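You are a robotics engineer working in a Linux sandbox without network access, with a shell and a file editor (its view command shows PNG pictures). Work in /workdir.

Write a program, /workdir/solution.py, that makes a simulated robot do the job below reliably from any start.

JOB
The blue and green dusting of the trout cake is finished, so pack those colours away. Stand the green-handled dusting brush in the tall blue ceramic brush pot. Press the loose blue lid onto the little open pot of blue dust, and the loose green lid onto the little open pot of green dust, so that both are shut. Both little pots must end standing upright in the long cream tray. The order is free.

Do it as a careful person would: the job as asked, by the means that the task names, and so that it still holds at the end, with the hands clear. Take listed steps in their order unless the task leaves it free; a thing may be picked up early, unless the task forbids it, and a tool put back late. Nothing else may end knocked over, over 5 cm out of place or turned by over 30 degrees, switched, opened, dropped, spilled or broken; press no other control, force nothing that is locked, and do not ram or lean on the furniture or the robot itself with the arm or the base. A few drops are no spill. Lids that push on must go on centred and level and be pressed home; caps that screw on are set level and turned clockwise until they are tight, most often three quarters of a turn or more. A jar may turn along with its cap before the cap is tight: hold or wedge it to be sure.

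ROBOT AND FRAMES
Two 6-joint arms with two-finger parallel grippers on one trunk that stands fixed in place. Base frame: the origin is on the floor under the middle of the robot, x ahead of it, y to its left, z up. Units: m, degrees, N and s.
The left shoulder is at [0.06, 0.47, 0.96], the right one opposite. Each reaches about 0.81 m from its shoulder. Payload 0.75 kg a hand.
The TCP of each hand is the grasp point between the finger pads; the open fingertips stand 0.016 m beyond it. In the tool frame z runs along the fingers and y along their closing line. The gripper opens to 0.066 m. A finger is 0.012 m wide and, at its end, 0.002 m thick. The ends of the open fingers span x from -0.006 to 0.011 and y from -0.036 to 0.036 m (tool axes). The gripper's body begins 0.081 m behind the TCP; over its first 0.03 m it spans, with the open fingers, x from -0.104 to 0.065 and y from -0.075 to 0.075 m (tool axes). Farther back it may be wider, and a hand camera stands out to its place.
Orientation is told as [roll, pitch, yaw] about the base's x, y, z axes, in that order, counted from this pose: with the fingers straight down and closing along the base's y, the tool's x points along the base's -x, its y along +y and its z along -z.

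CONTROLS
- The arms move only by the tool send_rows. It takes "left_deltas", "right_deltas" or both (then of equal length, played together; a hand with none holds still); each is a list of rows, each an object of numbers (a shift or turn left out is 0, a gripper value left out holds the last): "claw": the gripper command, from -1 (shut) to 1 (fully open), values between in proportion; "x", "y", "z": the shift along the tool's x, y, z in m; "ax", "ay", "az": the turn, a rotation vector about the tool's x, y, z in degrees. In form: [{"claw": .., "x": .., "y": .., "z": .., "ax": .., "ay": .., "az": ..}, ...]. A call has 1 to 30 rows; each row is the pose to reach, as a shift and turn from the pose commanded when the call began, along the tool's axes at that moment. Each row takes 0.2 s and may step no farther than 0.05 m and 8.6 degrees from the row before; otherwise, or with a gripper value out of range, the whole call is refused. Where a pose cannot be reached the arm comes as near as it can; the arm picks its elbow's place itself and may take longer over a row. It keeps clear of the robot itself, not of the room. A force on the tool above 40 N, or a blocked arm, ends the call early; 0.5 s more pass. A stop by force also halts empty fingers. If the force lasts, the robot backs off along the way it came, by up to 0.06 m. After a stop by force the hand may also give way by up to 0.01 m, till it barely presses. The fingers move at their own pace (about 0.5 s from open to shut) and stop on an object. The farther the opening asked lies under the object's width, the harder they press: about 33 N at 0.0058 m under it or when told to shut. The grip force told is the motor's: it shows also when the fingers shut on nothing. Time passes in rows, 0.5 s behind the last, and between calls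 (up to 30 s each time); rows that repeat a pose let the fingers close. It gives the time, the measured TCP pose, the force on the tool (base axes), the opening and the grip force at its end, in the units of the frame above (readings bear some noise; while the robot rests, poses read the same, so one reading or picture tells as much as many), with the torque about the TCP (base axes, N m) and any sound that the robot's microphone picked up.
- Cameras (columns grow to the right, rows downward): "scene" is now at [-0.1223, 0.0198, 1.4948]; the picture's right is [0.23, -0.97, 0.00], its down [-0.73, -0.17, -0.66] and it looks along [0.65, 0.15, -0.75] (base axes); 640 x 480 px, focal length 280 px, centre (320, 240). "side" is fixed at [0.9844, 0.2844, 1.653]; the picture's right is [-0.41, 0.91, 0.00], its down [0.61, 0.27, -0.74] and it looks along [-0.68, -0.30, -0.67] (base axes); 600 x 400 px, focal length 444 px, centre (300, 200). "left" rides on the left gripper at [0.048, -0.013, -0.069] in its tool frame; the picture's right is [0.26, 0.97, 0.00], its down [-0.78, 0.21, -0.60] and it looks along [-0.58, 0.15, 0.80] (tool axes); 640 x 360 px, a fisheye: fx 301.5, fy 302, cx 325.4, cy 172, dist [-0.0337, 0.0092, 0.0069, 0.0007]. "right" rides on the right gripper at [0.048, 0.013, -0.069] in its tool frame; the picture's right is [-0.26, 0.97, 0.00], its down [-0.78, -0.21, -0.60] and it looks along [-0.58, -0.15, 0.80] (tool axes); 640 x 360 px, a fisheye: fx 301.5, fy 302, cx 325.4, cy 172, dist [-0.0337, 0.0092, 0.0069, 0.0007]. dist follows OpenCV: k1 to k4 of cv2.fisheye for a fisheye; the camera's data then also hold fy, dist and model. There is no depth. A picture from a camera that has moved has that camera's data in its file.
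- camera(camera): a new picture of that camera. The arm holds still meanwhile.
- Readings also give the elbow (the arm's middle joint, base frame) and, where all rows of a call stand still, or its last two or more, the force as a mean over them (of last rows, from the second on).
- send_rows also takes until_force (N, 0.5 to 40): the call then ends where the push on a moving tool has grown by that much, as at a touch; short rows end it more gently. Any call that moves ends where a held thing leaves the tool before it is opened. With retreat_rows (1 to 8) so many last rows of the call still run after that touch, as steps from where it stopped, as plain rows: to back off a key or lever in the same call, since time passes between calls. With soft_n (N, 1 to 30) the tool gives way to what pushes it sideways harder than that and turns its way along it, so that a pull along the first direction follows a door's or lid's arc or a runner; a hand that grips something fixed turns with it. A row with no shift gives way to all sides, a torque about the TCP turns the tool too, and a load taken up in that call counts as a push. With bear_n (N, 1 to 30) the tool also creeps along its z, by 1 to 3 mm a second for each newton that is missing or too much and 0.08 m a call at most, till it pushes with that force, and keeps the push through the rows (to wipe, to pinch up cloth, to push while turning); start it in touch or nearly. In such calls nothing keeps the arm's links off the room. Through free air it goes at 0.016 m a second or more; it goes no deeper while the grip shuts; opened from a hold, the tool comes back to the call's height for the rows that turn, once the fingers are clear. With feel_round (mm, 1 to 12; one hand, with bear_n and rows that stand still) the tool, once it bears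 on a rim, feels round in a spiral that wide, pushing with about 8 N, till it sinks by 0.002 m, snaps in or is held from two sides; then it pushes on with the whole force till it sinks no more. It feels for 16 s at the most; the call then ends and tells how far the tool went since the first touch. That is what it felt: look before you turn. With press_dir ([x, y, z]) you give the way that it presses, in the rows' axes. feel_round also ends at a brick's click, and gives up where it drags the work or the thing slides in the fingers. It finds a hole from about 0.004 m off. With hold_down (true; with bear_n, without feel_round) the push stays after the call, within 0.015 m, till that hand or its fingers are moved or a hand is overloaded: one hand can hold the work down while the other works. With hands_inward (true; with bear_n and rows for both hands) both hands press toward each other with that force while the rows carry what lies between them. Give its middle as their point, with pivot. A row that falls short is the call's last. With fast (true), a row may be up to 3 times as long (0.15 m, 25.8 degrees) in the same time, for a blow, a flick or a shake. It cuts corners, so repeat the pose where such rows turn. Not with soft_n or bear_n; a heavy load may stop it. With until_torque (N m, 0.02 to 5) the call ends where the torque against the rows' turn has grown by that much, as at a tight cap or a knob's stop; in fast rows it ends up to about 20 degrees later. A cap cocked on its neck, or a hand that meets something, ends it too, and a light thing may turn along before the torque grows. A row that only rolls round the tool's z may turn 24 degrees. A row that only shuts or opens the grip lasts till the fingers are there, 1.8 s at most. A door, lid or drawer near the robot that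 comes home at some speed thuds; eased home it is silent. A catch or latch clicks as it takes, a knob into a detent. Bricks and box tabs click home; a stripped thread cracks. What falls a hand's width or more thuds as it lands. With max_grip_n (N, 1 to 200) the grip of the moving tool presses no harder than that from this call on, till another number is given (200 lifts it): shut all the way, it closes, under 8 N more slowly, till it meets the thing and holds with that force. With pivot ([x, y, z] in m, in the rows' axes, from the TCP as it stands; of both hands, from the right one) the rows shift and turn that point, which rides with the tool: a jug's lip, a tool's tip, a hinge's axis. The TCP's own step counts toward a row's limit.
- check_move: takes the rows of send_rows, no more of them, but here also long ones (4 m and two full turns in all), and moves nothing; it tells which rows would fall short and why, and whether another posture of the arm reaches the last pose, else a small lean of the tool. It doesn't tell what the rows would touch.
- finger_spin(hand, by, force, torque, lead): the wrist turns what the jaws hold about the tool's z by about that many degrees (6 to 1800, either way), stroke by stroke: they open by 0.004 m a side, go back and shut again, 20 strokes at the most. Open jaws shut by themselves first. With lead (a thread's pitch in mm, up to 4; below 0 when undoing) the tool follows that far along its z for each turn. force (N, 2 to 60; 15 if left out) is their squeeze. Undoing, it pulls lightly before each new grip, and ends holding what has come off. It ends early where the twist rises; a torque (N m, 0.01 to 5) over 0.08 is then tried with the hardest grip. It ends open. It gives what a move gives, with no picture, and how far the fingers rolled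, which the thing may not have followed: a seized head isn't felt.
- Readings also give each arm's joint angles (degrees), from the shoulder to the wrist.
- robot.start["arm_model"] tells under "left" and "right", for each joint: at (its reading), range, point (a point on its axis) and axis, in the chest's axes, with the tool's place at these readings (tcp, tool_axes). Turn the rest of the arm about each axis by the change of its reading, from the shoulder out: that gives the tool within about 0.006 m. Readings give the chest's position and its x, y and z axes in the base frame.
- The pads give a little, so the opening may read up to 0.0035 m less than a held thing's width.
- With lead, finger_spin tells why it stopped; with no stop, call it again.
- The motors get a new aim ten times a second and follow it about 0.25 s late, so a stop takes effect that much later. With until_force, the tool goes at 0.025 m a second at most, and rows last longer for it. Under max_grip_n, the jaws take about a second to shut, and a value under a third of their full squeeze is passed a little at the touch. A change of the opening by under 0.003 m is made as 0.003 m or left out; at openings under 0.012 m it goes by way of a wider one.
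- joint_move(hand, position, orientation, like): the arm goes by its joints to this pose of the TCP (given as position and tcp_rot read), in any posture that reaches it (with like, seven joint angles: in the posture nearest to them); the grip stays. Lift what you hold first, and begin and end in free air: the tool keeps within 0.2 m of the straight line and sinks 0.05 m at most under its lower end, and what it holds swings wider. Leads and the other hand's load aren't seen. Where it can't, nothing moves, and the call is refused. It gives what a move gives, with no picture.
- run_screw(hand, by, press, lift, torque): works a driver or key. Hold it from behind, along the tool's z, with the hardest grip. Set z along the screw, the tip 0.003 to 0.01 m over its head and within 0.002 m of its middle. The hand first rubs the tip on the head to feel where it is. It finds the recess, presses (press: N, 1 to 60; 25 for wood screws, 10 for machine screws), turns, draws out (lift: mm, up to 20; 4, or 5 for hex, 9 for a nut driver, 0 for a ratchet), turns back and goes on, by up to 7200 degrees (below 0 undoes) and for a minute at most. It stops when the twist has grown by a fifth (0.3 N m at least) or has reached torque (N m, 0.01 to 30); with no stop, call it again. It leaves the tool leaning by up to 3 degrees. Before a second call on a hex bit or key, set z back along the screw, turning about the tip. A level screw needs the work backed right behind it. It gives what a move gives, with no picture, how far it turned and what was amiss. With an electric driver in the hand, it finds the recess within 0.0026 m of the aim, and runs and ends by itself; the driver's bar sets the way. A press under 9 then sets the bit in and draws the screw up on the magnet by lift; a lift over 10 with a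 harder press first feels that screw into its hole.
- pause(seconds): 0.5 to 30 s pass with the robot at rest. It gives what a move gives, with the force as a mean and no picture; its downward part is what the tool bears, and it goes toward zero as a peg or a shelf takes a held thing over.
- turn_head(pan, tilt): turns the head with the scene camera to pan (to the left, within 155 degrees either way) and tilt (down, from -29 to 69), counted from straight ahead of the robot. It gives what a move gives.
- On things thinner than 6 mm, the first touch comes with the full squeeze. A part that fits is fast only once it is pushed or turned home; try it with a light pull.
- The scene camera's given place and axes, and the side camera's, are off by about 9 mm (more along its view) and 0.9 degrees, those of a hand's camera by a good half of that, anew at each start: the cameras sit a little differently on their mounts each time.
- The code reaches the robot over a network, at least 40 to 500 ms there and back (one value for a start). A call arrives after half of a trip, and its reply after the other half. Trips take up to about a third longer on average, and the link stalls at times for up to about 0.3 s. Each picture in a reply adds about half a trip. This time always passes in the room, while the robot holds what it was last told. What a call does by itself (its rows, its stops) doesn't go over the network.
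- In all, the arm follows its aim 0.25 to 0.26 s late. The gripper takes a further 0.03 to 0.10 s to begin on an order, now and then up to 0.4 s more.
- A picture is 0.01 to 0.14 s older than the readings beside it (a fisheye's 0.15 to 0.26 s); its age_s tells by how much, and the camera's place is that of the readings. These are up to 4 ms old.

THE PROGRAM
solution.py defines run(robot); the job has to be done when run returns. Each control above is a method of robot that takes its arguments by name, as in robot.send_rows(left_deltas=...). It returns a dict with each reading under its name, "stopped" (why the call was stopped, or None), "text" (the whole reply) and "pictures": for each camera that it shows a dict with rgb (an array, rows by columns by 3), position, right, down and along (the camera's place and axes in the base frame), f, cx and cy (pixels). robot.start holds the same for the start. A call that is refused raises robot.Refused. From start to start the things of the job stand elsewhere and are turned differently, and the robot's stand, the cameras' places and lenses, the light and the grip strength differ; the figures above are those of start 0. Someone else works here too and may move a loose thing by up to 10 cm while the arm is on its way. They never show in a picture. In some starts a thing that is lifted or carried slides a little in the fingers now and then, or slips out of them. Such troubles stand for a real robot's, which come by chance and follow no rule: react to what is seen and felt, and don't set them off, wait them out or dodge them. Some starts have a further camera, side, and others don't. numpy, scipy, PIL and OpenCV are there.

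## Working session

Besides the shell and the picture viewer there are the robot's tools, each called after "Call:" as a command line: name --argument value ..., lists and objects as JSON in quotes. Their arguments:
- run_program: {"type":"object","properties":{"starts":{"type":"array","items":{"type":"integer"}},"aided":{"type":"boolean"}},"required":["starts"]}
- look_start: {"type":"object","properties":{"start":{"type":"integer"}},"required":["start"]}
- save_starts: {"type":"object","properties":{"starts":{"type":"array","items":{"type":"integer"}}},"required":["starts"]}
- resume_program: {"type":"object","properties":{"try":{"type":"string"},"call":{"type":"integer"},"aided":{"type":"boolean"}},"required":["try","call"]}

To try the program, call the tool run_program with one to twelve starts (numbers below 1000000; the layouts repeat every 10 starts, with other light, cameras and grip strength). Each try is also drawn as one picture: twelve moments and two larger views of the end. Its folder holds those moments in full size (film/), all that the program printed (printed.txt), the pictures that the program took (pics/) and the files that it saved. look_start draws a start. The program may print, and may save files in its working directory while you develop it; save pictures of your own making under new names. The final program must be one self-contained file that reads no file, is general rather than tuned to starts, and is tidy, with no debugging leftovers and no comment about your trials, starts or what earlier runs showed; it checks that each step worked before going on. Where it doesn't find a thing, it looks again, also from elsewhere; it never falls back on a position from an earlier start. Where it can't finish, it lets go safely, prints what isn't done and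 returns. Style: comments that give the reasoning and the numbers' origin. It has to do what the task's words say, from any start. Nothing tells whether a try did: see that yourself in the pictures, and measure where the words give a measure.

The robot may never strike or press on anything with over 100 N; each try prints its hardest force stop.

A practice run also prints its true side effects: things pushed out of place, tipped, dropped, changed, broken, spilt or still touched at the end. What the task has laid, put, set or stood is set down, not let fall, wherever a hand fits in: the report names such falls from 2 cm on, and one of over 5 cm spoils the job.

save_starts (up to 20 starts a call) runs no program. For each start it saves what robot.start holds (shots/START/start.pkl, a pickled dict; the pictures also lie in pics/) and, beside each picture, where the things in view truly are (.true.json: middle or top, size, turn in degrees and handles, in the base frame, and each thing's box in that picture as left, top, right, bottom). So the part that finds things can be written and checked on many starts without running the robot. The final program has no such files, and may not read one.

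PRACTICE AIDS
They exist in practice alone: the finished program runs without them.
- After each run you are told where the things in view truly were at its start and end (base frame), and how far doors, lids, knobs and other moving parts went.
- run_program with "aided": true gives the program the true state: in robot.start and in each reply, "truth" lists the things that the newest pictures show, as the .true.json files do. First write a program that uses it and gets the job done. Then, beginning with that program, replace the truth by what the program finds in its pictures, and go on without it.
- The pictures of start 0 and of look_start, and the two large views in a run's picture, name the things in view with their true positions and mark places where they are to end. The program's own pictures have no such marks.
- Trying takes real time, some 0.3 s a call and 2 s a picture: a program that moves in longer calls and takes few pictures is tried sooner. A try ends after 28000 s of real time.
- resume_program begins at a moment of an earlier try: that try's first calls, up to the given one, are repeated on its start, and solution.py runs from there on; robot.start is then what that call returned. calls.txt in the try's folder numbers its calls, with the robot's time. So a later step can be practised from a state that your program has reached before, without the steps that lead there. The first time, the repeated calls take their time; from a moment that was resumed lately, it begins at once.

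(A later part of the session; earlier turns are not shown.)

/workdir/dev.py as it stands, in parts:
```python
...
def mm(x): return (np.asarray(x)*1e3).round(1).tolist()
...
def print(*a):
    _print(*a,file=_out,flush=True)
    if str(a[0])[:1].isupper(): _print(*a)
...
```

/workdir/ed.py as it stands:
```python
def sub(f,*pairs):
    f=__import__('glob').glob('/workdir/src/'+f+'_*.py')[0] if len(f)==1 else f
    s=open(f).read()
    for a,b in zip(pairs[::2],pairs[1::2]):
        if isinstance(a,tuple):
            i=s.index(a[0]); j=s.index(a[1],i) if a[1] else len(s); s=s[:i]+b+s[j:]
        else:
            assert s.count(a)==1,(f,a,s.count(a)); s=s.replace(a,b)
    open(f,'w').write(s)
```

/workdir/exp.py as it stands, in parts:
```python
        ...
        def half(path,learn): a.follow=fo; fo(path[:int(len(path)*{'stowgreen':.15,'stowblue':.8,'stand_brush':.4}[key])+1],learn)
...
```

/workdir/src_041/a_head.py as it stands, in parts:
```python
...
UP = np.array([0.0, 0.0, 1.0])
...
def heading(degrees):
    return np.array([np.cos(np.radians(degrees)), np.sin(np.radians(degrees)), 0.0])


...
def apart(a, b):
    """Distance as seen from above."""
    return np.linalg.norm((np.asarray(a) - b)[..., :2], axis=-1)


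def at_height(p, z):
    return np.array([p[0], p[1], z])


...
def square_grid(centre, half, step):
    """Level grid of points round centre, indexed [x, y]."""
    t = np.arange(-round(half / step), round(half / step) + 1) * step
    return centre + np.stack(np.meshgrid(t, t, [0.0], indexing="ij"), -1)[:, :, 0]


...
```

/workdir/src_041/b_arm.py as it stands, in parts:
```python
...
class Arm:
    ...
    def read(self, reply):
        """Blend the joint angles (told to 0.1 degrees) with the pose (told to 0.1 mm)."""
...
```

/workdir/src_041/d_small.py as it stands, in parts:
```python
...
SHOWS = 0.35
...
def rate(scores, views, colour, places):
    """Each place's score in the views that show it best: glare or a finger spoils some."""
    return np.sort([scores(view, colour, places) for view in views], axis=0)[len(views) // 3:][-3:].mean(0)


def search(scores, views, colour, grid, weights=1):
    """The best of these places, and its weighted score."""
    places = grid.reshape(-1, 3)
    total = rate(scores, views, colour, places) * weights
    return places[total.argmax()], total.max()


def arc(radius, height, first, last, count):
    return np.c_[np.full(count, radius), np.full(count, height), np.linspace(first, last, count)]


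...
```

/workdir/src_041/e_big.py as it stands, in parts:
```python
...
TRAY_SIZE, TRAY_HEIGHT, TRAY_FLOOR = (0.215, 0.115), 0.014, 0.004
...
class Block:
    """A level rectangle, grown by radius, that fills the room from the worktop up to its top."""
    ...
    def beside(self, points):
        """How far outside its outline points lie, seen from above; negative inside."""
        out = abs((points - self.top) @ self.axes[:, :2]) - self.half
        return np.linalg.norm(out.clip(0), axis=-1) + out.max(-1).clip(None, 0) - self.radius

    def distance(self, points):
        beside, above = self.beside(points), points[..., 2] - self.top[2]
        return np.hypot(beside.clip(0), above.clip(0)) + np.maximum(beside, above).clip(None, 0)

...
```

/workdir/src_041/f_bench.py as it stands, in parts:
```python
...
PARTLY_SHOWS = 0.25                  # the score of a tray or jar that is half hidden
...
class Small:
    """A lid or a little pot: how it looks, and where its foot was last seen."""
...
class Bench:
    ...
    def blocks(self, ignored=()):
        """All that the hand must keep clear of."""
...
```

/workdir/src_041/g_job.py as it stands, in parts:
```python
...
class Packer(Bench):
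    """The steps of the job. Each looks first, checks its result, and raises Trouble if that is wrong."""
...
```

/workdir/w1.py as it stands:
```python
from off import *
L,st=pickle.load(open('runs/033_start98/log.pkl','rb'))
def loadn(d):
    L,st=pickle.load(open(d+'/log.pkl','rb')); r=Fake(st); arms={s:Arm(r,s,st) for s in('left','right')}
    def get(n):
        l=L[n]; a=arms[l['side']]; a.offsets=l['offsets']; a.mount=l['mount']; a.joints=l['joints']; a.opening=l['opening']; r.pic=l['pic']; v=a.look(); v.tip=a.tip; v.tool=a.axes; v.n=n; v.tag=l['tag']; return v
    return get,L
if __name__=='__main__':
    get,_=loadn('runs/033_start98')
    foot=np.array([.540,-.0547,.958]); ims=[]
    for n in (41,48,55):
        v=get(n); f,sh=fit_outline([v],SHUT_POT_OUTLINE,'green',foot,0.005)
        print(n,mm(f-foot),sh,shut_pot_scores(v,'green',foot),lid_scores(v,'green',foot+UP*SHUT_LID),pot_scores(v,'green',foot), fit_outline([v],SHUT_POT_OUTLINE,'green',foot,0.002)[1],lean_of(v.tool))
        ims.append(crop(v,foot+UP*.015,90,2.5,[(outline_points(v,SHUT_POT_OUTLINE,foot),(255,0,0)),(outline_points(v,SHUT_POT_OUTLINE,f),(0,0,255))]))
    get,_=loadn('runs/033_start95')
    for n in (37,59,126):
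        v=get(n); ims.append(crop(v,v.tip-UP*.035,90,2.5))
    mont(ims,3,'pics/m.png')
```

```bash
cd /workdir && grep -h 'blue open pot' runs/041_start{475,537,445}/dev.txt runs/033_start81/dev.txt; grep -n 'slide' runs/033_start88/dev.txt; grep -h '^tray' runs/034_start95/dev.txt
```

```text
  spot the blue open pot 0.2 [614.0, 230.0, 947.6] 0.86
  spot the blue open pot 0.03 [636.0, 226.0, 947.6] 0.87
  fit the blue open pot [624.2, 230.3, 948.5] 0.95 view 42
  spot the blue open pot 0.03 [626.2, 232.3, 947.6] 0.87
  fit the blue open pot [625.0, 230.7, 948.8] 0.92 view 50
  spot the blue open pot 0.2 [568.0, -503.0, 941.5] 0.7
  spot the blue open pot 0.03 [590.0, -507.0, 941.5] 0.79
  fit the blue open pot [580.0, -501.5, 942.0] 0.96 view 49
  spot the blue open pot 0.03 [584.0, -503.5, 941.5] 0.81
  fit the blue open pot [582.6, -501.3, 942.3] 0.96 view 57
  spot the blue open pot 0.2 [570.0, 176.0, 945.0] 0.89
  spot the blue open pot 0.03 [586.0, 168.0, 945.0] 0.92
  fit the blue open pot [576.6, 172.8, 945.3] 0.91 view 42
  spot the blue open pot 0.03 [580.6, 172.8, 945.0] 0.9
  fit the blue open pot [576.3, 173.3, 945.6] 0.97 view 50
  spot the blue open pot 0.2 [600.0, 233.0, 943.5] 0.83
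  spot the blue open pot 0.03 [620.0, 227.0, 943.5] 0.86
  fit the blue open pot [610.0, 231.8, 943.3] 0.93 view 42
  spot the blue open pot 0.03 [616.0, 229.8, 943.5] 0.78
  fit the blue open pot [610.0, 229.6, 943.0] 0.99 view 50
26:over 3 slide 1.3 [1.8, 0.2, -18.4]
60:over 3 slide 0.0 [1.1, 0.4, -21.0]
tray [618.0, 108.0, 906.3] 147.5 0.49 view 6
tray [619.1, 109.3, 906.3] 146.5 0.61 view 31
tray [618.3, 109.0, 906.3] 147.0 0.51 view 53
tray [605.7, 118.1, 906.3] 146.5 0.38 view 78
```

```bash
cd /workdir && cat > w5.py <<'E'
import re,glob,numpy as np,collections
D=collections.defaultdict(list)
for f in sorted(glob.glob('runs/0[234]*_start*/dev.txt')):
    if f[5:8] not in ('029','032','033','034','041'): continue
    t=open(f).read()
    for m in re.finditer(r'spot (the .*?) 0.03 (\[.*?\]) ([\d.]+)\n  fit \1 (\[.*?\]) ([\d.]+) view (\d+)',t):
        D[m[1]].append((float(abs(np.array(eval(m[2]))-eval(m[4]))[:2].max().round(1)),float(m[3]),float(m[5]),f[5:-8],int(m[6])))
for k,v in D.items():
    v.sort(reverse=True); print(k,len(v),np.percentile([x[0] for x in v],[50,90]),v[:4],'minscore',min(x[1] for x in v if x[2]>.6))
E
python3 w5.py
```

```text
the green open pot 119 [3.8 6.4] [(10.8, 0.59, 0.87, '029_start61', 41), (10.8, 0.59, 0.86, '029_start61', 135), (10.4, 0.6, 0.86, '029_start61', 59), (10.4, 0.6, 0.85, '029_start61', 153)] minscore 0.48
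the green lid 61 [1.1 2.5] [(10.3, 0.14, 0.48, '029_start61', 44), (10.2, 0.1, 0.46, '029_start61', 62), (5.6, 0.67, 0.5, '029_start61', 50), (3.3, 0.66, 0.55, '029_start61', 138)] minscore 0.88
the green shut pot 102 [1.15 2.68] [(8.8, 0.57, 0.82, '041_start465', 34), (6.2, 0.48, 0.75, '029_start52', 35), (4.6, 0.43, 0.74, '033_start92', 38), (4.4, 0.56, 0.85, '029_start53', 39)] minscore 0.4
the blue open pot 122 [4.3  9.88] [(11.8, 0.87, 0.95, '041_start475', 42), (11.6, 0.84, 0.92, '041_start517', 43), (11.1, 0.87, 0.93, '033_start85', 42), (10.5, 0.89, 0.95, '032_start75', 42)] minscore 0.71
the blue lid 53 [1.   1.68] [(5.9, 0.38, 0.46, '029_start52', 83), (2.9, 0.81, 0.94, '029_start53', 45), (2.1, 0.77, 0.89, '041_start475', 45), (1.9, 0.87, 0.92, '029_start57', 46)] minscore 0.65
the blue shut pot 105 [1.1 3. ] [(8.8, 0.5, 0.8, '032_start79', 61), (8.1, 0.42, 0.75, '041_start417', 62), (7.5, 0.55, 0.83, '029_start59', 56), (6.1, 0.49, 0.82, '029_start65', 113)] minscore 0.38
```

```bash
cd /workdir && cat > w6.py <<'E'
import re,glob,numpy as np,collections
R=[]
for f in sorted(glob.glob('runs/0[234]*_start*/dev.txt')):
    if f[5:8] not in ('027','028','029','030','031','032','033','034','041'): continue
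    t=open(f).read()
    for m in re.finditer(r'spot (the .*?) 0.03 (\[.*?\]) ([\d.]+)\n  fit \1 (\[.*?\]) ([\d.]+) view (\d+)',t):
        R.append((float(m[3]),float(m[5]),m[1],f[5:-8],int(m[6]),eval(m[4])[2]))
for r in sorted(R,key=lambda r:r[1]):
    if r[0]<.46 or r[1]<.68: print(*r)
print(len(R))
E
python3 w6.py
```

```text
0.04 0.05 the green shut pot 028_start42 60 912.5
0.05 0.06 the green shut pot 028_start42 78 911.8
0.23 0.25 the green shut pot 028_start41 70 890.6
0.25 0.26 the green shut pot 028_start42 66 908.0
0.2 0.27 the green shut pot 028_start41 64 890.4
0.37 0.28 the green shut pot 028_start42 317 908.6
0.25 0.29 the green shut pot 028_start42 84 908.8
0.4 0.31 the green shut pot 028_start42 72 908.5
0.08 0.32 the green lid 028_start42 35 958.0
0.37 0.32 the green shut pot 028_start42 323 912.9
0.4 0.34 the green shut pot 028_start42 90 906.8
0.48 0.35 the green lid 027_start38 24 939.0
0.09 0.4 the green lid 028_start41 34 941.7
0.61 0.42 the blue shut pot 028_start41 147 893.7
0.6 0.45 the blue shut pot 028_start47 141 906.7
0.38 0.46 the blue lid 029_start52 83 944.4
0.1 0.46 the green lid 029_start61 62 954.2
0.61 0.47 the blue shut pot 028_start47 123 905.7
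0.61 0.47 the blue shut pot 028_start47 147 907.0
0.51 0.48 the blue shut pot 028_start41 117 896.2
0.51 0.48 the blue shut pot 028_start41 135 895.7
0.59 0.48 the blue shut pot 028_start41 141 896.2
0.54 0.48 the blue shut pot 028_start47 117 913.8
0.14 0.48 the green lid 029_start61 44 954.0
0.61 0.48 the green lid 029_start61 56 974.7
0.6 0.49 the blue shut pot 028_start41 123 896.6
0.62 0.5 the blue shut pot 028_start41 129 897.3
0.57 0.5 the green shut pot 028_start42 189 913.6
0.62 0.5 the blue shut pot 028_start47 129 913.5
0.56 0.5 the blue shut pot 028_start47 135 913.7
0.67 0.5 the green lid 029_start61 50 974.3
0.63 0.5 the green lid 029_start61 150 974.4
0.63 0.51 the green lid 029_start61 68 973.8
0.57 0.52 the green shut pot 028_start42 207 909.4
0.64 0.52 the green lid 029_start61 156 974.3
0.58 0.53 the green shut pot 028_start42 201 909.3
0.59 0.54 the green shut pot 028_start42 195 909.8
0.66 0.54 the green lid 029_start61 144 973.6
0.62 0.54 the green lid 029_start61 162 974.3
0.62 0.55 the green lid 028_start41 40 966.0
0.66 0.55 the green lid 029_start61 138 973.8
0.19 0.55 the green open pot 030_start44 33 939.5
0.59 0.56 the green shut pot 028_start42 213 909.9
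0.63 0.56 the green lid 029_start61 74 974.2
0.61 0.56 the green lid 029_start61 168 974.2
0.62 0.57 the green lid 028_start41 46 966.0
0.61 0.57 the green shut pot 028_start42 329 910.8
0.59 0.63 the green shut pot 028_start42 184 955.9
0.56 0.64 the blue shut pot 027_start48 61 897.9
0.85 0.65 the green open pot 027_start38 35 938.3
0.6 0.65 the blue shut pot 032_start67 62 898.7
0.88 0.66 the blue open pot 029_start52 43 944.7
0.57 0.67 the blue lid 028_start42 269 989.1
0.76 0.67 the green open pot 028_start47 356 956.9
0.67 0.67 the blue shut pot 033_start208 61 898.8
0.85 0.67 the green open pot 033_start38 29 938.2
0.4 0.71 the blue shut pot 041_start537 68 898.4
0.4 0.72 the green shut pot 041_start517 35 941.9
0.38 0.73 the blue shut pot 029_start53 61 903.4
0.43 0.74 the green shut pot 033_start92 38 947.9
0.42 0.75 the blue shut pot 041_start417 62 896.9
0.45 0.8 the green shut pot 032_start72 40 910.2
0.44 0.85 the blue shut pot 027_start42 62 916.5
0.45 0.89 the green shut pot 029_start52 40 903.2
895
```

```bash
cd /workdir && cat > w7.py <<'E'
import re,glob,numpy as np
R=[]
for f in sorted(glob.glob('runs/0[1234]*_start*/dev.txt')):
    if f[5:8] in ('028','030','031'): continue
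    t=open(f).read()
    try:
        P=[np.array(eval(re.search(r'fit the '+p+r' (\[.*?\])',t)[1]))[:2] for p in ('green lid','green open pot','blue lid','blue open pot')]
        b=np.array(eval(re.findall(r'^brush (\[.*?\])',t,re.M)[1]))[:2]; j=np.array(eval(re.search(r'^jar (\[.*?\])',t,re.M)[1]))[:2]; tr=np.array(eval(re.findall(r'^tray (\[.*?\])',t,re.M)[1]))[:2]
    except Exception as e: continue
    n=np.linalg.norm; s=int(f[14:-8]); R.append((s%10,f[5:-8],[int(x) for x in (n(P[0]-P[1]),n(P[2]-P[3]),n(P[1]-P[3]),n(b-P[3]),n(j-P[3]),n(tr-P[3]))]))
for k in range(10):
    A=np.array([r[2] for r in R if r[0]==k]); m=np.median(A,0); print(k,len(A),m,[(r[1],r[2]) for r in R if r[0]==k and abs(r[2]-m).max()>9])
E
python3 w7.py
```

```text
0 7 [ 60.  52.  95. 274. 292. 114.] []
1 8 [ 60.   52.   94.  273.5 224.5  47. ] []
2 8 [ 60.  52.  94. 272. 291.  78.] []
3 7 [ 60.  52.  94. 272. 291.  89.] []
4 5 [ 60.  53.  95. 272. 291. 109.] []
5 13 [ 60.  52.  95. 274. 294.  77.] []
6 8 [ 60.   53.   94.  270.5 289.   98. ] []
7 10 [ 60.   53.   94.  272.  290.5  58. ] []
8 14 [ 60.   52.   93.5 266.  214.   58. ] [('021_start38', [12, 52, 94, 266, 214, 57]), ('026_start38', [14, 52, 93, 265, 213, 59]), ('027_start38', [13, 52, 94, 264, 213, 59])]
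9 5 [ 60.  52.  95. 274. 292. 100.] []
```

```bash
cd /workdir && cat > w8.py <<'E'
from w1 import *
import re
D=collections.defaultdict(list)
for f in sorted(glob.glob('runs/0[34]*_start*/dev.txt')):
    if f[5:8] not in ('032','033','041'): continue
    t=open(f).read(); get,L=loadn(f[:-8])
    for m in list(re.finditer(r'spot the (\w+) (.*?) 0.03 (\[.*?\]) ([\d.]+)\n  fit the \1 \2 (\[.*?\]) ([\d.]+) view (\d+)',t))[:12]:
        n=int(m[7])
        if 'close_ups' not in L[n]['tag']: continue
        V=[get(n+i) for i in range(3)]; fit=np.array(eval(m[5]))/1e3; th=Small(m[1],m[2],fit)
        G=square_grid(at_height(fit,eval(m[3])[2]/1e3),.03,.002).reshape(-1,3); S=rate(th.scores,V,th.colour,G); b=G[S.argmax()]
        D[m[1]+' '+m[2]].append([1e3*abs(G[(S>=k*S.max())&(apart(G,b)<.02)].mean(0)-fit)[:2].max() for k in (1,.95,.9,.85,.8,.7)])
for k,v in D.items(): print(k,len(v),np.median(v,0).round(1),np.max(v,0).round(1))
E
python3 w8.py
```

```text
green open pot 32 [4.  3.3 3.2 2.9 2.7 3.1] [6.  5.6 5.5 6.1 5.6 5.4]
green lid 32 [0.  0.  1.  0.7 0.5 0.3] [2. 1. 1. 1. 1. 1.]
green shut pot 66 [0.  1.  1.  1.3 1.3 1.5] [2.  4.7 5.5 6.7 7.  5.6]
blue open pot 32 [8.  5.6 5.5 4.7 4.7 4.5] [12.  10.   7.9  8.1  8.   6.6]
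blue lid 32 [0.  0.  0.  0.  1.  0.9] [2.  2.  2.  1.  1.3 2.5]
blue shut pot 64 [1.  1.  1.  1.3 1.3 1.6] [8.  6.  7.  5.8 6.1 6.1]
```

```bash
cd /workdir && cat > /tmp/e.py <<'E'
import sys; sys.path.insert(0,'/workdir')
from ed import sub
sub('d',('def search(','def arc('),'''def search(scores, views, colour, grid, weights=1):
    """The best of these places, and its weighted score. Scores level off, so the middle of the peak is taken."""
    places = grid.reshape(-1, 3)
    total = rate(scores, views, colour, places) * weights
    best = places[total.argmax()]
    peak = (total >= 0.85 * total.max()) & (apart(places, best) < 0.02)
    return at_height(places[peak].mean(0), best[2]), total.max()


''','''SHOWS = 0.35
FITS = 0.55  # share of an outline's edges; another round thing of that size can match up to half of them
''','''SHOWS, PARTLY_SHOWS = 0.35, 0.25
FITS = 0.58  # share of an outline's edges; another round thing of that size can match about half of them
''','''Glare or a finger may take over half of that away.''','''Glare or a finger may take over half of that away; both, yet more.''')
sub('f','''PARTLY_SHOWS = 0.25                  # the score of a tray or jar that is half hidden
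''','','if score > SHOWS and share > FITS:','if score > PARTLY_SHOWS and share > FITS:',
('        grid = square_grid(foot, 0.012, 0.001)','    def sight_jar'),'''        foot, score = search(jar_scores, views, None, square_grid(foot, 0.012, 0.001))
        print('jar', mm(foot), round(score, 2), 'view', views[0].n) #dev
        return foot if score > least else None

''')
E
python3 /tmp/e.py; cat exp3.py | head -40; grep -n "PARTLY" src/*.py | cut -c1-150
```

```text
# test only: falsify the belief about the held lid, which is what a slide does
_take=Packer.take
def _t3(s,thing,axes,height):
    _take(s,thing,axes,height)
    if thing.kind=='lid':
        d=0.002; s.held=s.held+UP@s.arm.axes*d; s.taken_from=(s.taken_from[0]-UP*d,s.taken_from[1])
Packer.take=_t3
Packer.to_do=lambda s:{c:(s.shut,c) for c in('green','blue') if s.pots[c].kind=='open pot'}
src/d_small.py:14:SHOWS, PARTLY_SHOWS = 0.35, 0.25
src/f_bench.py:225:        if score > PARTLY_SHOWS and share > FITS:
src/f_bench.py:253:        if score > PARTLY_SHOWS:
src/f_bench.py:255:        return score > PARTLY_SHOWS
src/f_bench.py:278:    def spot_jar(self, views, half, least=PARTLY_SHOWS):
```

```bash
cd /workdir && cat > exp4.py <<'E'


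# test only: falsify beliefs once, which is the same as someone moving the thing after it was seen
_done=set(); _rng=[None]
def _off(s,lo,hi,a0=0,a1=360):
    if _rng[0] is None: _rng[0]=np.random.default_rng(int(abs(s.top)*1e6))
    r=_rng[0]; return heading(r.uniform(a0,a1))*r.uniform(lo,hi)
def _once(k):
    if k in _done: return False
    _done.add(k); return True
def _shift(s,thing,lo,hi):
    for _ in range(300):
        p=thing.foot+_off(s,lo,hi)
        if s.board.beside(p)<-.02 and min(b.distance(p+UP*.004) for b in s.blocks([thing]) if b is not s.board and b.half[0]<1)>.035 and apart(p,s.arm.shoulder)<.66:
            print('FAKE',thing,mm(p-thing.foot)); thing.foot=p; return
_pl=Packer.plan_lid
def _pl2(s,lid,pot):
    if _once('lid'): _shift(s,lid,.03,.1)
    elif _once('pot'): _shift(s,pot,.03,.1)
    elif lid.colour=='blue' and _once('lid2'): _shift(s,lid,.006,.02)
    elif lid.colour=='blue' and _once('pot2'): _shift(s,pot,.006,.025)
    return _pl(s,lid,pot)
Packer.plan_lid=_pl2
_ps=Packer.plan_stow
def _ps2(s,pot):
    if _once('spot'): _shift(s,pot,.008,.06)
    elif _once('tray'):
        d=_off(s,.04,.09,-170,-100); print('FAKE tray',mm(d)); s.tray=Block(s.tray.top+d,s.tray.yaw,TRAY_SIZE)
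    return _ps(s,pot)
Packer.plan_stow=_ps2
_lb=Packer.locate_brush
def _lb2(s,views):
    end,yaw=_lb(s,views)
    if _once('brush'): d=_off(s,.01,.05,90,200); end=end+d; print('FAKE brush',mm(d))
    return end,yaw
Packer.locate_brush=_lb2
_co=Packer.close_on
def _co2(s,thing,w):
    _co(s,thing,w)
    if thing=='the brush' and _once('jar'):
        d=_off(s,.03,.08,-60,60); print('FAKE jar',mm(d)); s.jar.top=s.jar.top+d; s.jar_from_head=s.jar_from_head+d
Packer.close_on=_co2
E
./mk exp4.py
```

```text
1735 solution.py
```

Call:
run_program --starts '[400,402,403,408,409]' --aided true

```text
start 400: the program ran to its end; ended at 999 s after 429 calls; force stops 0; side effects: none; picture: runs/042_start400/film.png
truly, at the start (base frame, m): dusting brush middle [0.377, 0.164, 0.897], turned 2.0 degrees; brush pot middle [0.38, 0.027, 0.943], turned 89.0 degrees; blue dust pot middle [0.619, 0.192, 0.952], turned 56.0 degrees; pot tray top [0.512, 0.162, 0.893], turned -84.0 degrees; green dust pot middle [0.582, 0.278, 0.952], turned 30.0 degrees; green pot lid middle [0.531, 0.311, 0.941], turned 89.0 degrees; pink dust pot middle [0.401, -0.248, 0.905], turned 109.0 degrees; pot tray middle [0.512, 0.162, 0.897], turned -84.0 degrees; trout cake middle [0.618, 0.427, 0.978], turned 114.0 degrees; work sheet middle [0.481, -0.224, 0.89], its own corners [[0.638, -0.415, 0.891], [0.614, -0.015, 0.891], [0.324, -0.033, 0.89], [0.348, -0.432, 0.89]], 100% lying open; wooden turntable middle [0.583, 0.45, 0.917], turned to -0.0 degrees (shut 0.0, open 360.0); blue pot lid middle [0.641, 0.24, 0.941], turned 89.0 degrees; mixing dish middle [0.536, -0.209, 0.897], turned 89.0 degrees; cake board middle [0.63, 0.429, 0.932], turned 114.0 degrees
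truly, at the end (base frame, m): dusting brush middle [0.399, 0.019, 0.988], turned -128.0 degrees; brush pot middle [0.38, 0.026, 0.943], turned 90.0 degrees; blue dust pot middle [0.499, 0.158, 0.908], turned 49.0 degrees; pot tray top [0.512, 0.162, 0.893], turned -84.0 degrees; green dust pot middle [0.515, 0.113, 0.908], turned 15.0 degrees; trout cake middle [0.619, 0.428, 0.978], turned 116.0 degrees; pink dust pot middle [0.401, -0.248, 0.905], turned 109.0 degrees; wooden turntable middle [0.583, 0.45, 0.917], turned to 1.9 degrees (shut 0.0, open 360.0); cake board middle [0.631, 0.43, 0.932], turned 116.0 degrees; work sheet middle [0.481, -0.224, 0.89], its own corners [[0.638, -0.415, 0.891], [0.614, -0.015, 0.891], [0.324, -0.033, 0.89], [0.348, -0.432, 0.89]], 100% lying open
truly, parts that move: wooden turntable turns from 0 (shut) to 360 (open) degrees: -0 at the start, -0 to 2 on the way, 1.9 at the end
FAKE the green lid [15.5, 45.0, 0.0]
Trouble: the green lid is not where it was.
FAKE the green open pot [-48.5, -32.5, 0.0]
Trouble: the green open pot is not where it was.
FAKE the green shut pot [-13.5, 29.1, 0.0]
Trouble: the green shut pot is not where it was.
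FAKE tray [-62.1, -26.5, 0.0]
Trouble: the hand came down on something that was not there before.
FAKE the blue lid [18.7, -6.8, 0.0]
Trouble: the blue lid is not where it was.
FAKE the blue open pot [-19.8, 4.4, 0.0]
FAKE brush [-29.7, 16.3, 0.0]
Trouble: the brush or its pot is not where it was.
FAKE jar [41.7, 5.3, 0.0]
Both pots are shut and stand in the tray; the brush stands in its pot.

start 402: the program ran to its end; ended at 788 s after 431 calls; force stops 0; side effects: none; picture: runs/042_start402/film.png
truly, at the start (base frame, m): dusting brush middle [0.323, -0.557, 0.904], turned -2.0 degrees; brush pot middle [0.316, -0.694, 0.95], turned 85.0 degrees; blue dust pot middle [0.566, -0.547, 0.96], turned 52.0 degrees; pot tray top [0.549, -0.624, 0.901], turned 110.0 degrees; green dust pot middle [0.536, -0.458, 0.96], turned 26.0 degrees; teal pot lid middle [0.393, 0.378, 0.925], turned 85.0 degrees; teal dust pot middle [0.393, 0.378, 0.912], turned 85.0 degrees; green pot lid middle [0.487, -0.422, 0.948], turned 85.0 degrees; white pot lid middle [0.386, 0.299, 0.925], turned 85.0 degrees; white dust pot middle [0.386, 0.299, 0.912], turned 85.0 degrees; yellow pot lid middle [0.379, 0.219, 0.925], turned 85.0 degrees; trout cake middle [0.582, -0.312, 0.986], turned 110.0 degrees; yellow dust pot middle [0.379, 0.219, 0.912], turned 85.0 degrees; blue pot lid middle [0.591, -0.501, 0.948], turned 85.0 degrees; ramekin middle [0.578, 0.443, 0.921], turned 85.0 degrees; wooden turntable middle [0.549, -0.287, 0.925], turned to -0.0 degrees (shut 0.0, open 360.0)
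truly, at the end (base frame, m): dusting brush middle [0.333, -0.705, 0.996], turned -123.0 degrees; brush pot middle [0.316, -0.695, 0.95], turned 86.0 degrees; blue dust pot middle [0.59, -0.679, 0.916], turned 40.0 degrees; pot tray top [0.549, -0.624, 0.901], turned 110.0 degrees; green dust pot middle [0.548, -0.65, 0.916], turned 6.0 degrees; teal pot lid middle [0.393, 0.378, 0.925], turned 85.0 degrees; teal dust pot middle [0.393, 0.378, 0.912], turned 85.0 degrees; white pot lid middle [0.386, 0.299, 0.925], turned 85.0 degrees; white dust pot middle [0.386, 0.299, 0.912], turned 85.0 degrees; yellow pot lid middle [0.379, 0.219, 0.925], turned 85.0 degrees; yellow dust pot middle [0.379, 0.219, 0.912], turned 85.0 degrees; trout cake middle [0.582, -0.312, 0.986], turned 110.0 degrees; ramekin middle [0.578, 0.443, 0.921], turned 85.0 degrees; green pot lid middle [0.548, -0.65, 0.929], turned 45.0 degrees; wooden turntable middle [0.549, -0.287, 0.925], turned to 0.1 degrees (shut 0.0, open 360.0); pot tray middle [0.549, -0.624, 0.905], turned 110.0 degrees
truly, parts that move: wooden turntable turns from 0 (shut) to 360 (open) degrees: -0 at the start, -0.3 to 0.8 on the way, 0.1 at the end
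FAKE the green lid [-7.5, -38.2, 0.0]
Trouble: the green lid is not where it was.
FAKE the green open pot [-52.2, -33.9, 0.0]
Trouble: the green open pot is not where it was.
FAKE the green shut pot [-14.9, -13.2, 0.0]
Trouble: the green shut pot is not where it was.
FAKE tray [-62.7, -32.8, 0.0]
Trouble: the hand came down on something that was not there before.
FAKE the blue lid [3.6, 11.3, 0.0]
Trouble: the blue lid is not where it was.
FAKE the blue open pot [-15.7, -13.2, 0.0]
FAKE brush [-15.0, 10.7, 0.0]
Trouble: the brush or its pot is not where it was.
FAKE jar [29.0, -8.2, 0.0]
Both pots are shut and stand in the tray; the brush stands in its pot.

start 403: the program ran to its end; ended at 871 s after 447 calls; force stops 0; side effects: none; picture: runs/042_start403/film.png
truly, at the start (base frame, m): dusting brush middle [0.391, 0.134, 0.902], turned 2.0 degrees; brush pot middle [0.392, -0.004, 0.948], turned 89.0 degrees; blue dust pot middle [0.633, 0.158, 0.958], turned 56.0 degrees; pot tray top [0.563, 0.104, 0.898], turned -74.0 degrees; green dust pot middle [0.597, 0.245, 0.958], turned 30.0 degrees; pink dust pot middle [0.41, -0.279, 0.91], turned 109.0 degrees; green pot lid middle [0.547, 0.278, 0.946], turned 89.0 degrees; work sheet middle [0.49, -0.256, 0.896], its own corners [[0.644, -0.449, 0.896], [0.625, -0.049, 0.896], [0.336, -0.063, 0.896], [0.355, -0.462, 0.896]], 100% lying open; pot tray middle [0.563, 0.104, 0.902], turned -74.0 degrees; mixing dish middle [0.545, -0.242, 0.903], turned 89.0 degrees; pink pot lid middle [0.457, -0.155, 0.898], turned 89.0 degrees; blue pot lid middle [0.655, 0.206, 0.946], turned 89.0 degrees; trout cake middle [0.635, 0.393, 0.983], turned 114.0 degrees
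truly, at the end (base frame, m): dusting brush middle [0.412, -0.007, 0.993], turned -113.0 degrees; brush pot middle [0.392, -0.004, 0.948], turned 89.0 degrees; blue dust pot middle [0.575, 0.045, 0.914], turned 47.0 degrees; pot tray top [0.563, 0.104, 0.898], turned -74.0 degrees; green dust pot middle [0.544, 0.106, 0.914], turned 23.0 degrees; pink dust pot middle [0.41, -0.279, 0.91], turned 109.0 degrees; trout cake middle [0.636, 0.395, 0.983], turned 117.0 degrees; wooden turntable middle [0.6, 0.417, 0.922], turned to 2.9 degrees (shut 0.0, open 360.0); work sheet middle [0.49, -0.256, 0.896], its own corners [[0.644, -0.449, 0.896], [0.625, -0.049, 0.896], [0.336, -0.063, 0.896], [0.355, -0.462, 0.896]], 100% lying open; cake board middle [0.648, 0.397, 0.937], turned 117.0 degrees; mixing dish middle [0.545, -0.242, 0.903], turned 89.0 degrees; pink pot lid middle [0.457, -0.155, 0.898], turned 89.0 degrees
truly, parts that move: wooden turntable turns from 0 (shut) to 360 (open) degrees: -0 at the start, -0 to 3.2 on the way, 2.9 at the end
FAKE the green lid [-15.8, 34.2, 0.0]
Trouble: the green lid is not where it was.
FAKE the green open pot [-16.6, -53.3, 0.0]
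Trouble: the green open pot is not where it was.
FAKE the green shut pot [-36.9, 44.0, 0.0]
Trouble: the green shut pot is not where it was.
FAKE tray [-56.3, -47.7, 0.0]
Trouble: the hand came down on something that was not there before.
FAKE the blue lid [-1.8, 13.4, 0.0]
Trouble: the blue lid is not where it was.
FAKE the blue open pot [-5.9, 2.6, 0.0]
FAKE brush [-31.6, 30.0, 0.0]
Trouble: the brush or its pot is not where it was.
FAKE jar [40.6, -32.1, 0.0]
Both pots are shut and stand in the tray; the brush stands in its pot.

start 408: the program ran to its end; ended at 1461 s after 767 calls; force stops 0; side effects: none; picture: runs/042_start408/film.png
truly, at the start (base frame, m): dusting brush middle [0.324, -0.157, 0.903], turned -3.0 degrees; brush pot middle [0.391, -0.277, 0.949], turned -115.0 degrees; blue dust pot middle [0.567, -0.151, 0.959], turned 51.0 degrees; green dust pot middle [0.538, -0.061, 0.959], turned 25.0 degrees; black pot lid middle [0.384, 0.529, 0.924], turned 84.0 degrees; black dust pot middle [0.384, 0.529, 0.911], turned 84.0 degrees; yellow pot lid middle [0.393, 0.618, 0.924], turned 84.0 degrees; yellow dust pot middle [0.393, 0.618, 0.911], turned 84.0 degrees; green pot lid middle [0.491, -0.024, 0.947], turned 84.0 degrees; white dust pot middle [0.401, 0.698, 0.911], turned 84.0 degrees; flat brush middle [0.389, -0.401, 0.9], turned -90.0 degrees; water glass middle [0.57, 0.581, 0.934], turned 84.0 degrees; blue pot lid middle [0.593, -0.105, 0.947], turned 84.0 degrees; pink pot lid middle [0.368, -0.449, 0.9], turned 84.0 degrees; pot tray middle [0.582, -0.206, 0.904], turned 157.0 degrees; teal dust pot middle [0.409, 0.777, 0.911], turned 84.0 degrees
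truly, at the end (base frame, m): dusting brush middle [0.4, -0.258, 0.994], turned -76.0 degrees; brush pot middle [0.391, -0.277, 0.949], turned -115.0 degrees; blue dust pot middle [0.606, -0.234, 0.915], turned 43.0 degrees; green dust pot middle [0.66, -0.218, 0.915], turned 9.0 degrees; pink dust pot middle [0.311, -0.569, 0.911], turned 104.0 degrees; pink pot lid middle [0.368, -0.449, 0.9], turned 84.0 degrees; flat brush middle [0.389, -0.401, 0.9], turned -90.0 degrees; work sheet middle [0.393, -0.552, 0.897], its own corners [[0.533, -0.756, 0.897], [0.544, -0.357, 0.897], [0.254, -0.348, 0.897], [0.243, -0.748, 0.897]], 100% lying open; mixing dish middle [0.45, -0.543, 0.904], turned 84.0 degrees
truly, parts that move: wooden turntable turns from 0 (shut) to 360 (open) degrees: -0 at the start, -0.2 to 1.5 on the way, 1.4 at the end
FAKE the green lid [20.3, 26.7, 0.0]
Trouble: the green lid is not where it was.
FAKE the green open pot [-54.0, -36.1, 0.0]
Trouble: the green open pot is not where it was.
Trouble: the right hand has no room or reach for the green lid.
FAKE the blue lid [-7.9, 7.5, 0.0]
Trouble: the blue lid is not where it was.
FAKE the blue open pot [-3.3, -5.2, 0.0]
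FAKE the blue shut pot [5.3, -6.3, 0.0]
Trouble: the blue shut pot is not where it was.
FAKE tray [-38.5, -49.2, 0.0]
Trouble: the hand came down on something that was not there before.
FAKE brush [-0.5, 14.6, 0.0]
Trouble: the brush or its pot is not where it was.
FAKE jar [75.7, 14.8, 0.0]
Trouble: the green lid would not go on.
Trouble: the left hand has no room or reach for the green shut pot.
Trouble: the left hand has no room or reach for the green shut pot.
Trouble: the blue shut pot was not found.
Trouble: the blue shut pot was not found.
Trouble: the blue shut pot was not found.
Both pots are shut and stand in the tray; the brush stands in its pot.

start 409: the program ran to its end; ended at 786 s after 431 calls; force stops 0; side effects: none; picture: runs/042_start409/film.png
truly, at the start (base frame, m): dusting brush middle [0.341, 0.157, 0.915], turned 4.0 degrees; brush pot middle [0.347, 0.019, 0.961], turned 91.0 degrees; blue dust pot middle [0.581, 0.191, 0.971], turned 58.0 degrees; pot tray top [0.53, 0.104, 0.911], turned 79.0 degrees; green dust pot middle [0.542, 0.276, 0.971], turned 32.0 degrees; pink dust pot middle [0.376, -0.255, 0.923], turned 111.0 degrees; green pot lid middle [0.491, 0.307, 0.959], turned 91.0 degrees; work sheet middle [0.456, -0.229, 0.909], its own corners [[0.618, -0.415, 0.909], [0.582, -0.017, 0.909], [0.294, -0.042, 0.909], [0.329, -0.441, 0.909]], 100% lying open; pot tray middle [0.53, 0.104, 0.915], turned 79.0 degrees; blue pot lid middle [0.602, 0.239, 0.959], turned 91.0 degrees; mixing dish middle [0.51, -0.213, 0.916], turned 91.0 degrees; trout cake middle [0.574, 0.426, 0.996], turned 116.0 degrees; wooden turntable middle [0.538, 0.448, 0.935], turned to -0.0 degrees (shut 0.0, open 360.0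); pink pot lid middle [0.419, -0.129, 0.911], turned 91.0 degrees; flat brush middle [0.434, -0.08, 0.912], turned -85.0 degrees; cake board middle [0.586, 0.428, 0.95], turned 116.0 degrees
truly, at the end (base frame, m): dusting brush middle [0.366, 0.012, 1.006], turned -145.0 degrees; brush pot middle [0.347, 0.019, 0.961], turned 91.0 degrees; blue dust pot middle [0.544, 0.095, 0.927], turned 79.0 degrees; pot tray top [0.531, 0.104, 0.911], turned 79.0 degrees; green dust pot middle [0.516, 0.047, 0.927], turned 5.0 degrees; trout cake middle [0.571, 0.422, 0.996], turned 109.0 degrees; wooden turntable middle [0.538, 0.448, 0.935], turned to -6.9 degrees (shut 0.0, open 360.0); pink dust pot middle [0.376, -0.255, 0.923], turned 111.0 degrees; cake board middle [0.583, 0.423, 0.95], turned 109.0 degrees; work sheet middle [0.456, -0.229, 0.909], its own corners [[0.618, -0.415, 0.909], [0.582, -0.017, 0.909], [0.294, -0.042, 0.909], [0.329, -0.441, 0.909]], 100% lying open; mixing dish middle [0.51, -0.213, 0.916], turned 91.0 degrees; pink pot lid middle [0.419, -0.129, 0.911], turned 91.0 degrees
truly, parts that move: wooden turntable turns from 0 (shut) to 360 (open) degrees: -0 at the start, -8 to -0 on the way, -6.9 at the end
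FAKE the green lid [15.6, 63.4, 0.0]
Trouble: the green lid is not where it was.
FAKE the green open pot [33.4, 7.0, 0.0]
Trouble: the green open pot is not where it was.
FAKE the green shut pot [-9.7, -9.9, 0.0]
Trouble: the green shut pot is not where it was.
FAKE tray [-59.5, -16.5, 0.0]
Trouble: the hand came down on something that was not there before.
FAKE the blue lid [8.3, -8.0, 0.0]
Trouble: the blue lid is not where it was.
FAKE the blue open pot [-16.5, 10.4, 0.0]
Trouble: [0.57  0.162 1.009] is out of the left arm's reach.
FAKE brush [-6.3, 24.0, 0.0]
Trouble: the brush or its pot is not where it was.
FAKE jar [39.9, -41.5, 0.0]
Both pots are shut and stand in the tray; the brush stands in its pot.
```

```bash
cd /workdir && sed -n '13,42p' runs/042_start408/dev.txt | cut -c1-170; echo ......; sed -n '13,60p' runs/042_start409/dev.txt | grep -v '^   touch' | cut -c1-170; echo ....; grep -n -B12 -A3 'out of the' runs/042_start409/dev.txt | cut -c1-170; grep -n 'TRUE lid' runs/042_start409/dev.txt | cut -c1-150
```

```text
== shut green 70.8
  spot the green open pot 0.03 [542.5, -53.2, 945.5] 0.7
  fit the green open pot [541.6, -54.3, 945.5] 0.87 view 21
  spot the green lid 0.03 [492.8, -17.7, 945.5] 0.99
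  fit the green lid [493.4, -17.9, 945.5] 0.87 view 24
FAKE the green lid [20.3, 26.7, 0.0]
take the green lid [-5.3, -5.3, -0.0] 0.41 view 27
  spot the green lid 0.03 [492.7, -18.2, 945.5] 0.88
  fit the green lid [493.4, -17.7, 945.1] 0.85 view 28
Trouble: the green lid is not where it was.
== shut green 129.5
  spot the green open pot 0.03 [541.6, -53.1, 945.5] 0.7
  fit the green open pot [541.4, -54.4, 945.7] 0.89 view 31
  spot the green lid 0.03 [493.4, -18.7, 945.5] 0.98
  fit the green lid [493.5, -18.0, 945.3] 0.87 view 34
FAKE the green open pot [-54.0, -36.1, 0.0]
take the green lid [-0.4, 0.2, -0.0] 0.91 view 37
   touch [0.8, 0.6, 0.2] 3.0
down t 163.3 [1.0, -0.2, 0.1] D [-0.0, -0.3, -0.3, 0.0, 0.0, 0.0] F [-11.0, -13.0, 1.0] w 0.0409 0.1
grip t 164.8 [0.0, 0.0, 0.0] D [-0.0, -0.3, -0.3, -0.0, 0.0, 0.1] F [-13.0, -16.0, 0.0] w 0.0325 32.6
held [0.8, -0.0, -0.3] [1.3, 0.1, -0.5] 0.79 lean 30 view 38
held [1.3, 0.1, -0.5] [1.8, -0.2, -0.8] 0.6 lean 32 view 39
  spot the green open pot 0.03 [457.4, -68.6, 896.5] 0.08
  fit the green open pot [450.6, -73.2, 945.3] 0.23 view 39
Trouble: the green open pot is not where it was.
== shut green 190.6
  spot the green open pot 0.03 [457.4, -69.6, 896.5] 0.28
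  fit the green open pot [454.4, -62.2, 896.3] 0.58 view 42
  spot the green lid 0.03 [494.1, -17.4, 945.5] 0.96
  fit the green lid [494.2, -17.2, 945.2] 0.86 view 45
......
== shut green 65.2
  spot the green open pot 0.03 [549.4, 283.2, 959.5] 0.64
  fit the green open pot [545.8, 283.9, 960.5] 0.95 view 21
  spot the green lid 0.03 [493.6, 313.7, 959.5] 0.96
  fit the green lid [493.4, 314.2, 959.6] 0.91 view 24
FAKE the green lid [15.6, 63.4, 0.0]
take the green lid [5.8, -4.1, 0.0] 0.28 view 27
  spot the green lid 0.03 [499.0, 399.6, 959.5] 0.13
  fit the green lid [485.1, 413.2, 959.7] 0.34 view 28
  spot the green lid 0.15 [473.7, 322.3, 959.5] 0.89
  spot the green lid 0.03 [474.4, 321.6, 959.5] 0.99
  fit the green lid [474.4, 322.1, 959.3] 0.93 view 34
Trouble: the green lid is not where it was.
== shut green 141.3
  spot the green open pot 0.03 [527.2, 283.0, 959.5] 0.68
  fit the green open pot [521.7, 284.7, 960.6] 0.95 view 37
  spot the green lid 0.03 [474.4, 321.6, 959.5] 1.0
  fit the green lid [474.5, 322.0, 959.5] 0.94 view 40
FAKE the green open pot [33.4, 7.0, 0.0]
take the green lid [0.6, 0.4, -0.0] 0.82 view 43
down t 171.0 [0.4, 0.3, 0.1] D [-0.1, -0.1, -0.4, 0.1, -0.1, -0.0] F [-4.0, 2.0, 3.0] w 0.0409 0.1
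grip t 172.4 [0.0, 0.0, 0.0] D [-0.1, -0.0, -0.4, 0.0, -0.1, -0.1] F [1.0, -0.0, 5.0] w 0.0322 33.0
held [0.4, 0.0, 0.1] [-0.4, -0.2, 0.3] 0.6 lean 10 view 44
held [-0.4, -0.2, 0.3] [-0.1, -0.3, 0.1] 0.72 lean 12 view 45
  spot the green open pot 0.03 [528.4, 286.2, 959.5] 0.78
  fit the green open pot [522.9, 284.9, 959.6] 0.81 view 45
Trouble: the green open pot is not where it was.
== shut green 197.3
  spot the green open pot 0.03 [527.3, 283.0, 959.5] 0.64
  fit the green open pot [522.2, 284.4, 960.4] 0.95 view 47
  spot the green lid 0.03 [473.5, 321.0, 959.5] 0.98
  fit the green lid [474.4, 321.0, 959.2] 0.96 view 50
take the green lid [0.7, 0.3, -0.0] 0.82 view 53
down t 227.2 [1.3, -0.8, 0.5] D [0.0, 0.0, -0.4, 0.0, -0.1, -0.0] F [-13.0, 6.0, -1.0] w 0.0409 0.3
grip t 228.6 [0.0, 0.0, 0.0] D [0.0, 0.0, -0.4, -0.1, -0.0, -0.1] F [-4.0, 2.0, 3.0] w 0.0322 32.6
held [0.4, 0.0, 0.4] [-1.2, -0.2, 0.7] 0.6 lean 10 view 54
held [-1.2, -0.2, 0.7] [-0.9, -0.3, 0.6] 0.59 lean 12 view 55
  spot the green open pot 0.03 [526.7, 282.6, 959.5] 0.58
  fit the green open pot [524.4, 284.4, 959.3] 0.99 view 55
over 3 slide 0.1 [3.0, 1.4, -22.2]
seat t 242.6 [-1.2, -0.3, 1.4] D [-0.2, 0.1, -0.3, 0.3, -0.2, -0.4] F [-1.0, -0.0, 7.0] w 0.0322 33.1
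     TRUE lid-pot [0.0, 0.0, 14.0] 0 pot [0.52, 0.277, 0.971] 0 -7.4
push rise 26.2 t 244.6 [-0.7, -0.3, 1.3] D [-0.0, 0.3, -0.3, 0.0, 0.3, -0.0] F [-1.0, 0.0, 7.0] w 0.0322 32.4
     TRUE lid-pot [0.0, 0.0, 15.0] 0 pot [0.52, 0.277, 0.97] 0 -7.2
press 8 t 246.6 [-0.1, 0.2, -0.2] D [0.0, 0.7, -0.1, 0.0, 0.2, -0.0] F [-9.0, 4.0, 6.0] w 0.0322 32.8
press 14 t 248.6 [-0.1, 0.2, -0.4] D [0.0, 1.2, 0.3, 0.1, 0.2, -0.0] F [-4.0, 1.0, 14.0] w 0.0322 32.8
....
132-held [-0.6, -0.2, 1.0] [-0.0, -0.3, 0.7] 0.79 lean 20 view 117
133-  spot the blue open pot 0.03 [564.1, 164.3, 959.5] 0.63
134-  fit the blue open pot [570.0, 161.3, 959.8] 1.0 view 117
135-over 3 slide 0.3 [21.4, -0.3, -22.8]
136-seat t 555.7 [-0.3, -0.7, 1.2] D [-0.2, -0.2, -0.2, 0.2, -0.1, -0.3] F [-13.0, 7.0, -0.0] w 0.0325 33.0
137-     TRUE lid-pot [0.0, 0.0, 14.0] 0 pot [0.564, 0.153, 0.971] 0 -7.2
138-push rise 26.0 t 557.7 [0.7, -0.1, 1.0] D [0.0, 0.3, -0.4, 0.1, 0.6, -0.0] F [10.0, -6.0, 14.0] w 0.0325 33.0
139-     TRUE lid-pot [0.0, 0.0, 15.0] 0 pot [0.565, 0.153, 0.97] 0 -7.0
140-press 8 t 559.6 [-0.2, -0.2, -0.0] D [-0.0, 0.7, -0.0, -0.0, 0.2, 0.0] F [-0.0, 0.0, 11.0] w 0.0325 33.2
141-press 14 t 561.6 [0.3, 0.3, -0.3] D [-0.0, 1.5, 0.2, 0.1, 0.7, 0.0] F [16.0, -9.0, 24.0] w 0.0325 32.6
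142-press 20 t 563.6 [-0.6, -0.2, -0.5] D [-0.0, 2.2, 0.6, 0.0, 0.7, 0.0] F [-2.0, 2.0, 19.0] w 0.0322 33.5
143-press 25 t 565.6 [-1.5, -0.9, -3.0] D [-0.1, 2.8, 0.6, 0.0, 0.8, -0.0] F [13.0, -8.0, 30.0] w 0.0322 32.7 heard: snap
144:Trouble: [0.57  0.162 1.009] is out of the left arm's reach.
145-== stow blue 574.4
146-board [586.5, 430.1, 959.5] 109.5 0.31
147-tray [539.9, 111.8, 924.5] 78.5 0.26 view 120
56:     TRUE lid-pot [0.0, 0.0, 14.0] 0 pot [0.52, 0.277, 0.971] 0 -7.4
58:     TRUE lid-pot [0.0, 0.0, 15.0] 0 pot [0.52, 0.277, 0.97] 0 -7.2
108:     TRUE lid-pot [0.0, 0.0, 13.0] 1 pot [0.516, 0.047, 0.927] 0 -7.4
137:     TRUE lid-pot [0.0, 0.0, 14.0] 0 pot [0.564, 0.153, 0.971] 0 -7.2
139:     TRUE lid-pot [0.0, 0.0, 15.0] 0 pot [0.565, 0.153, 0.97] 0 -7.0
159:     TRUE lid-pot [0.0, 0.0, 13.0] 0 pot [0.544, 0.095, 0.927] 0 -6.9
```

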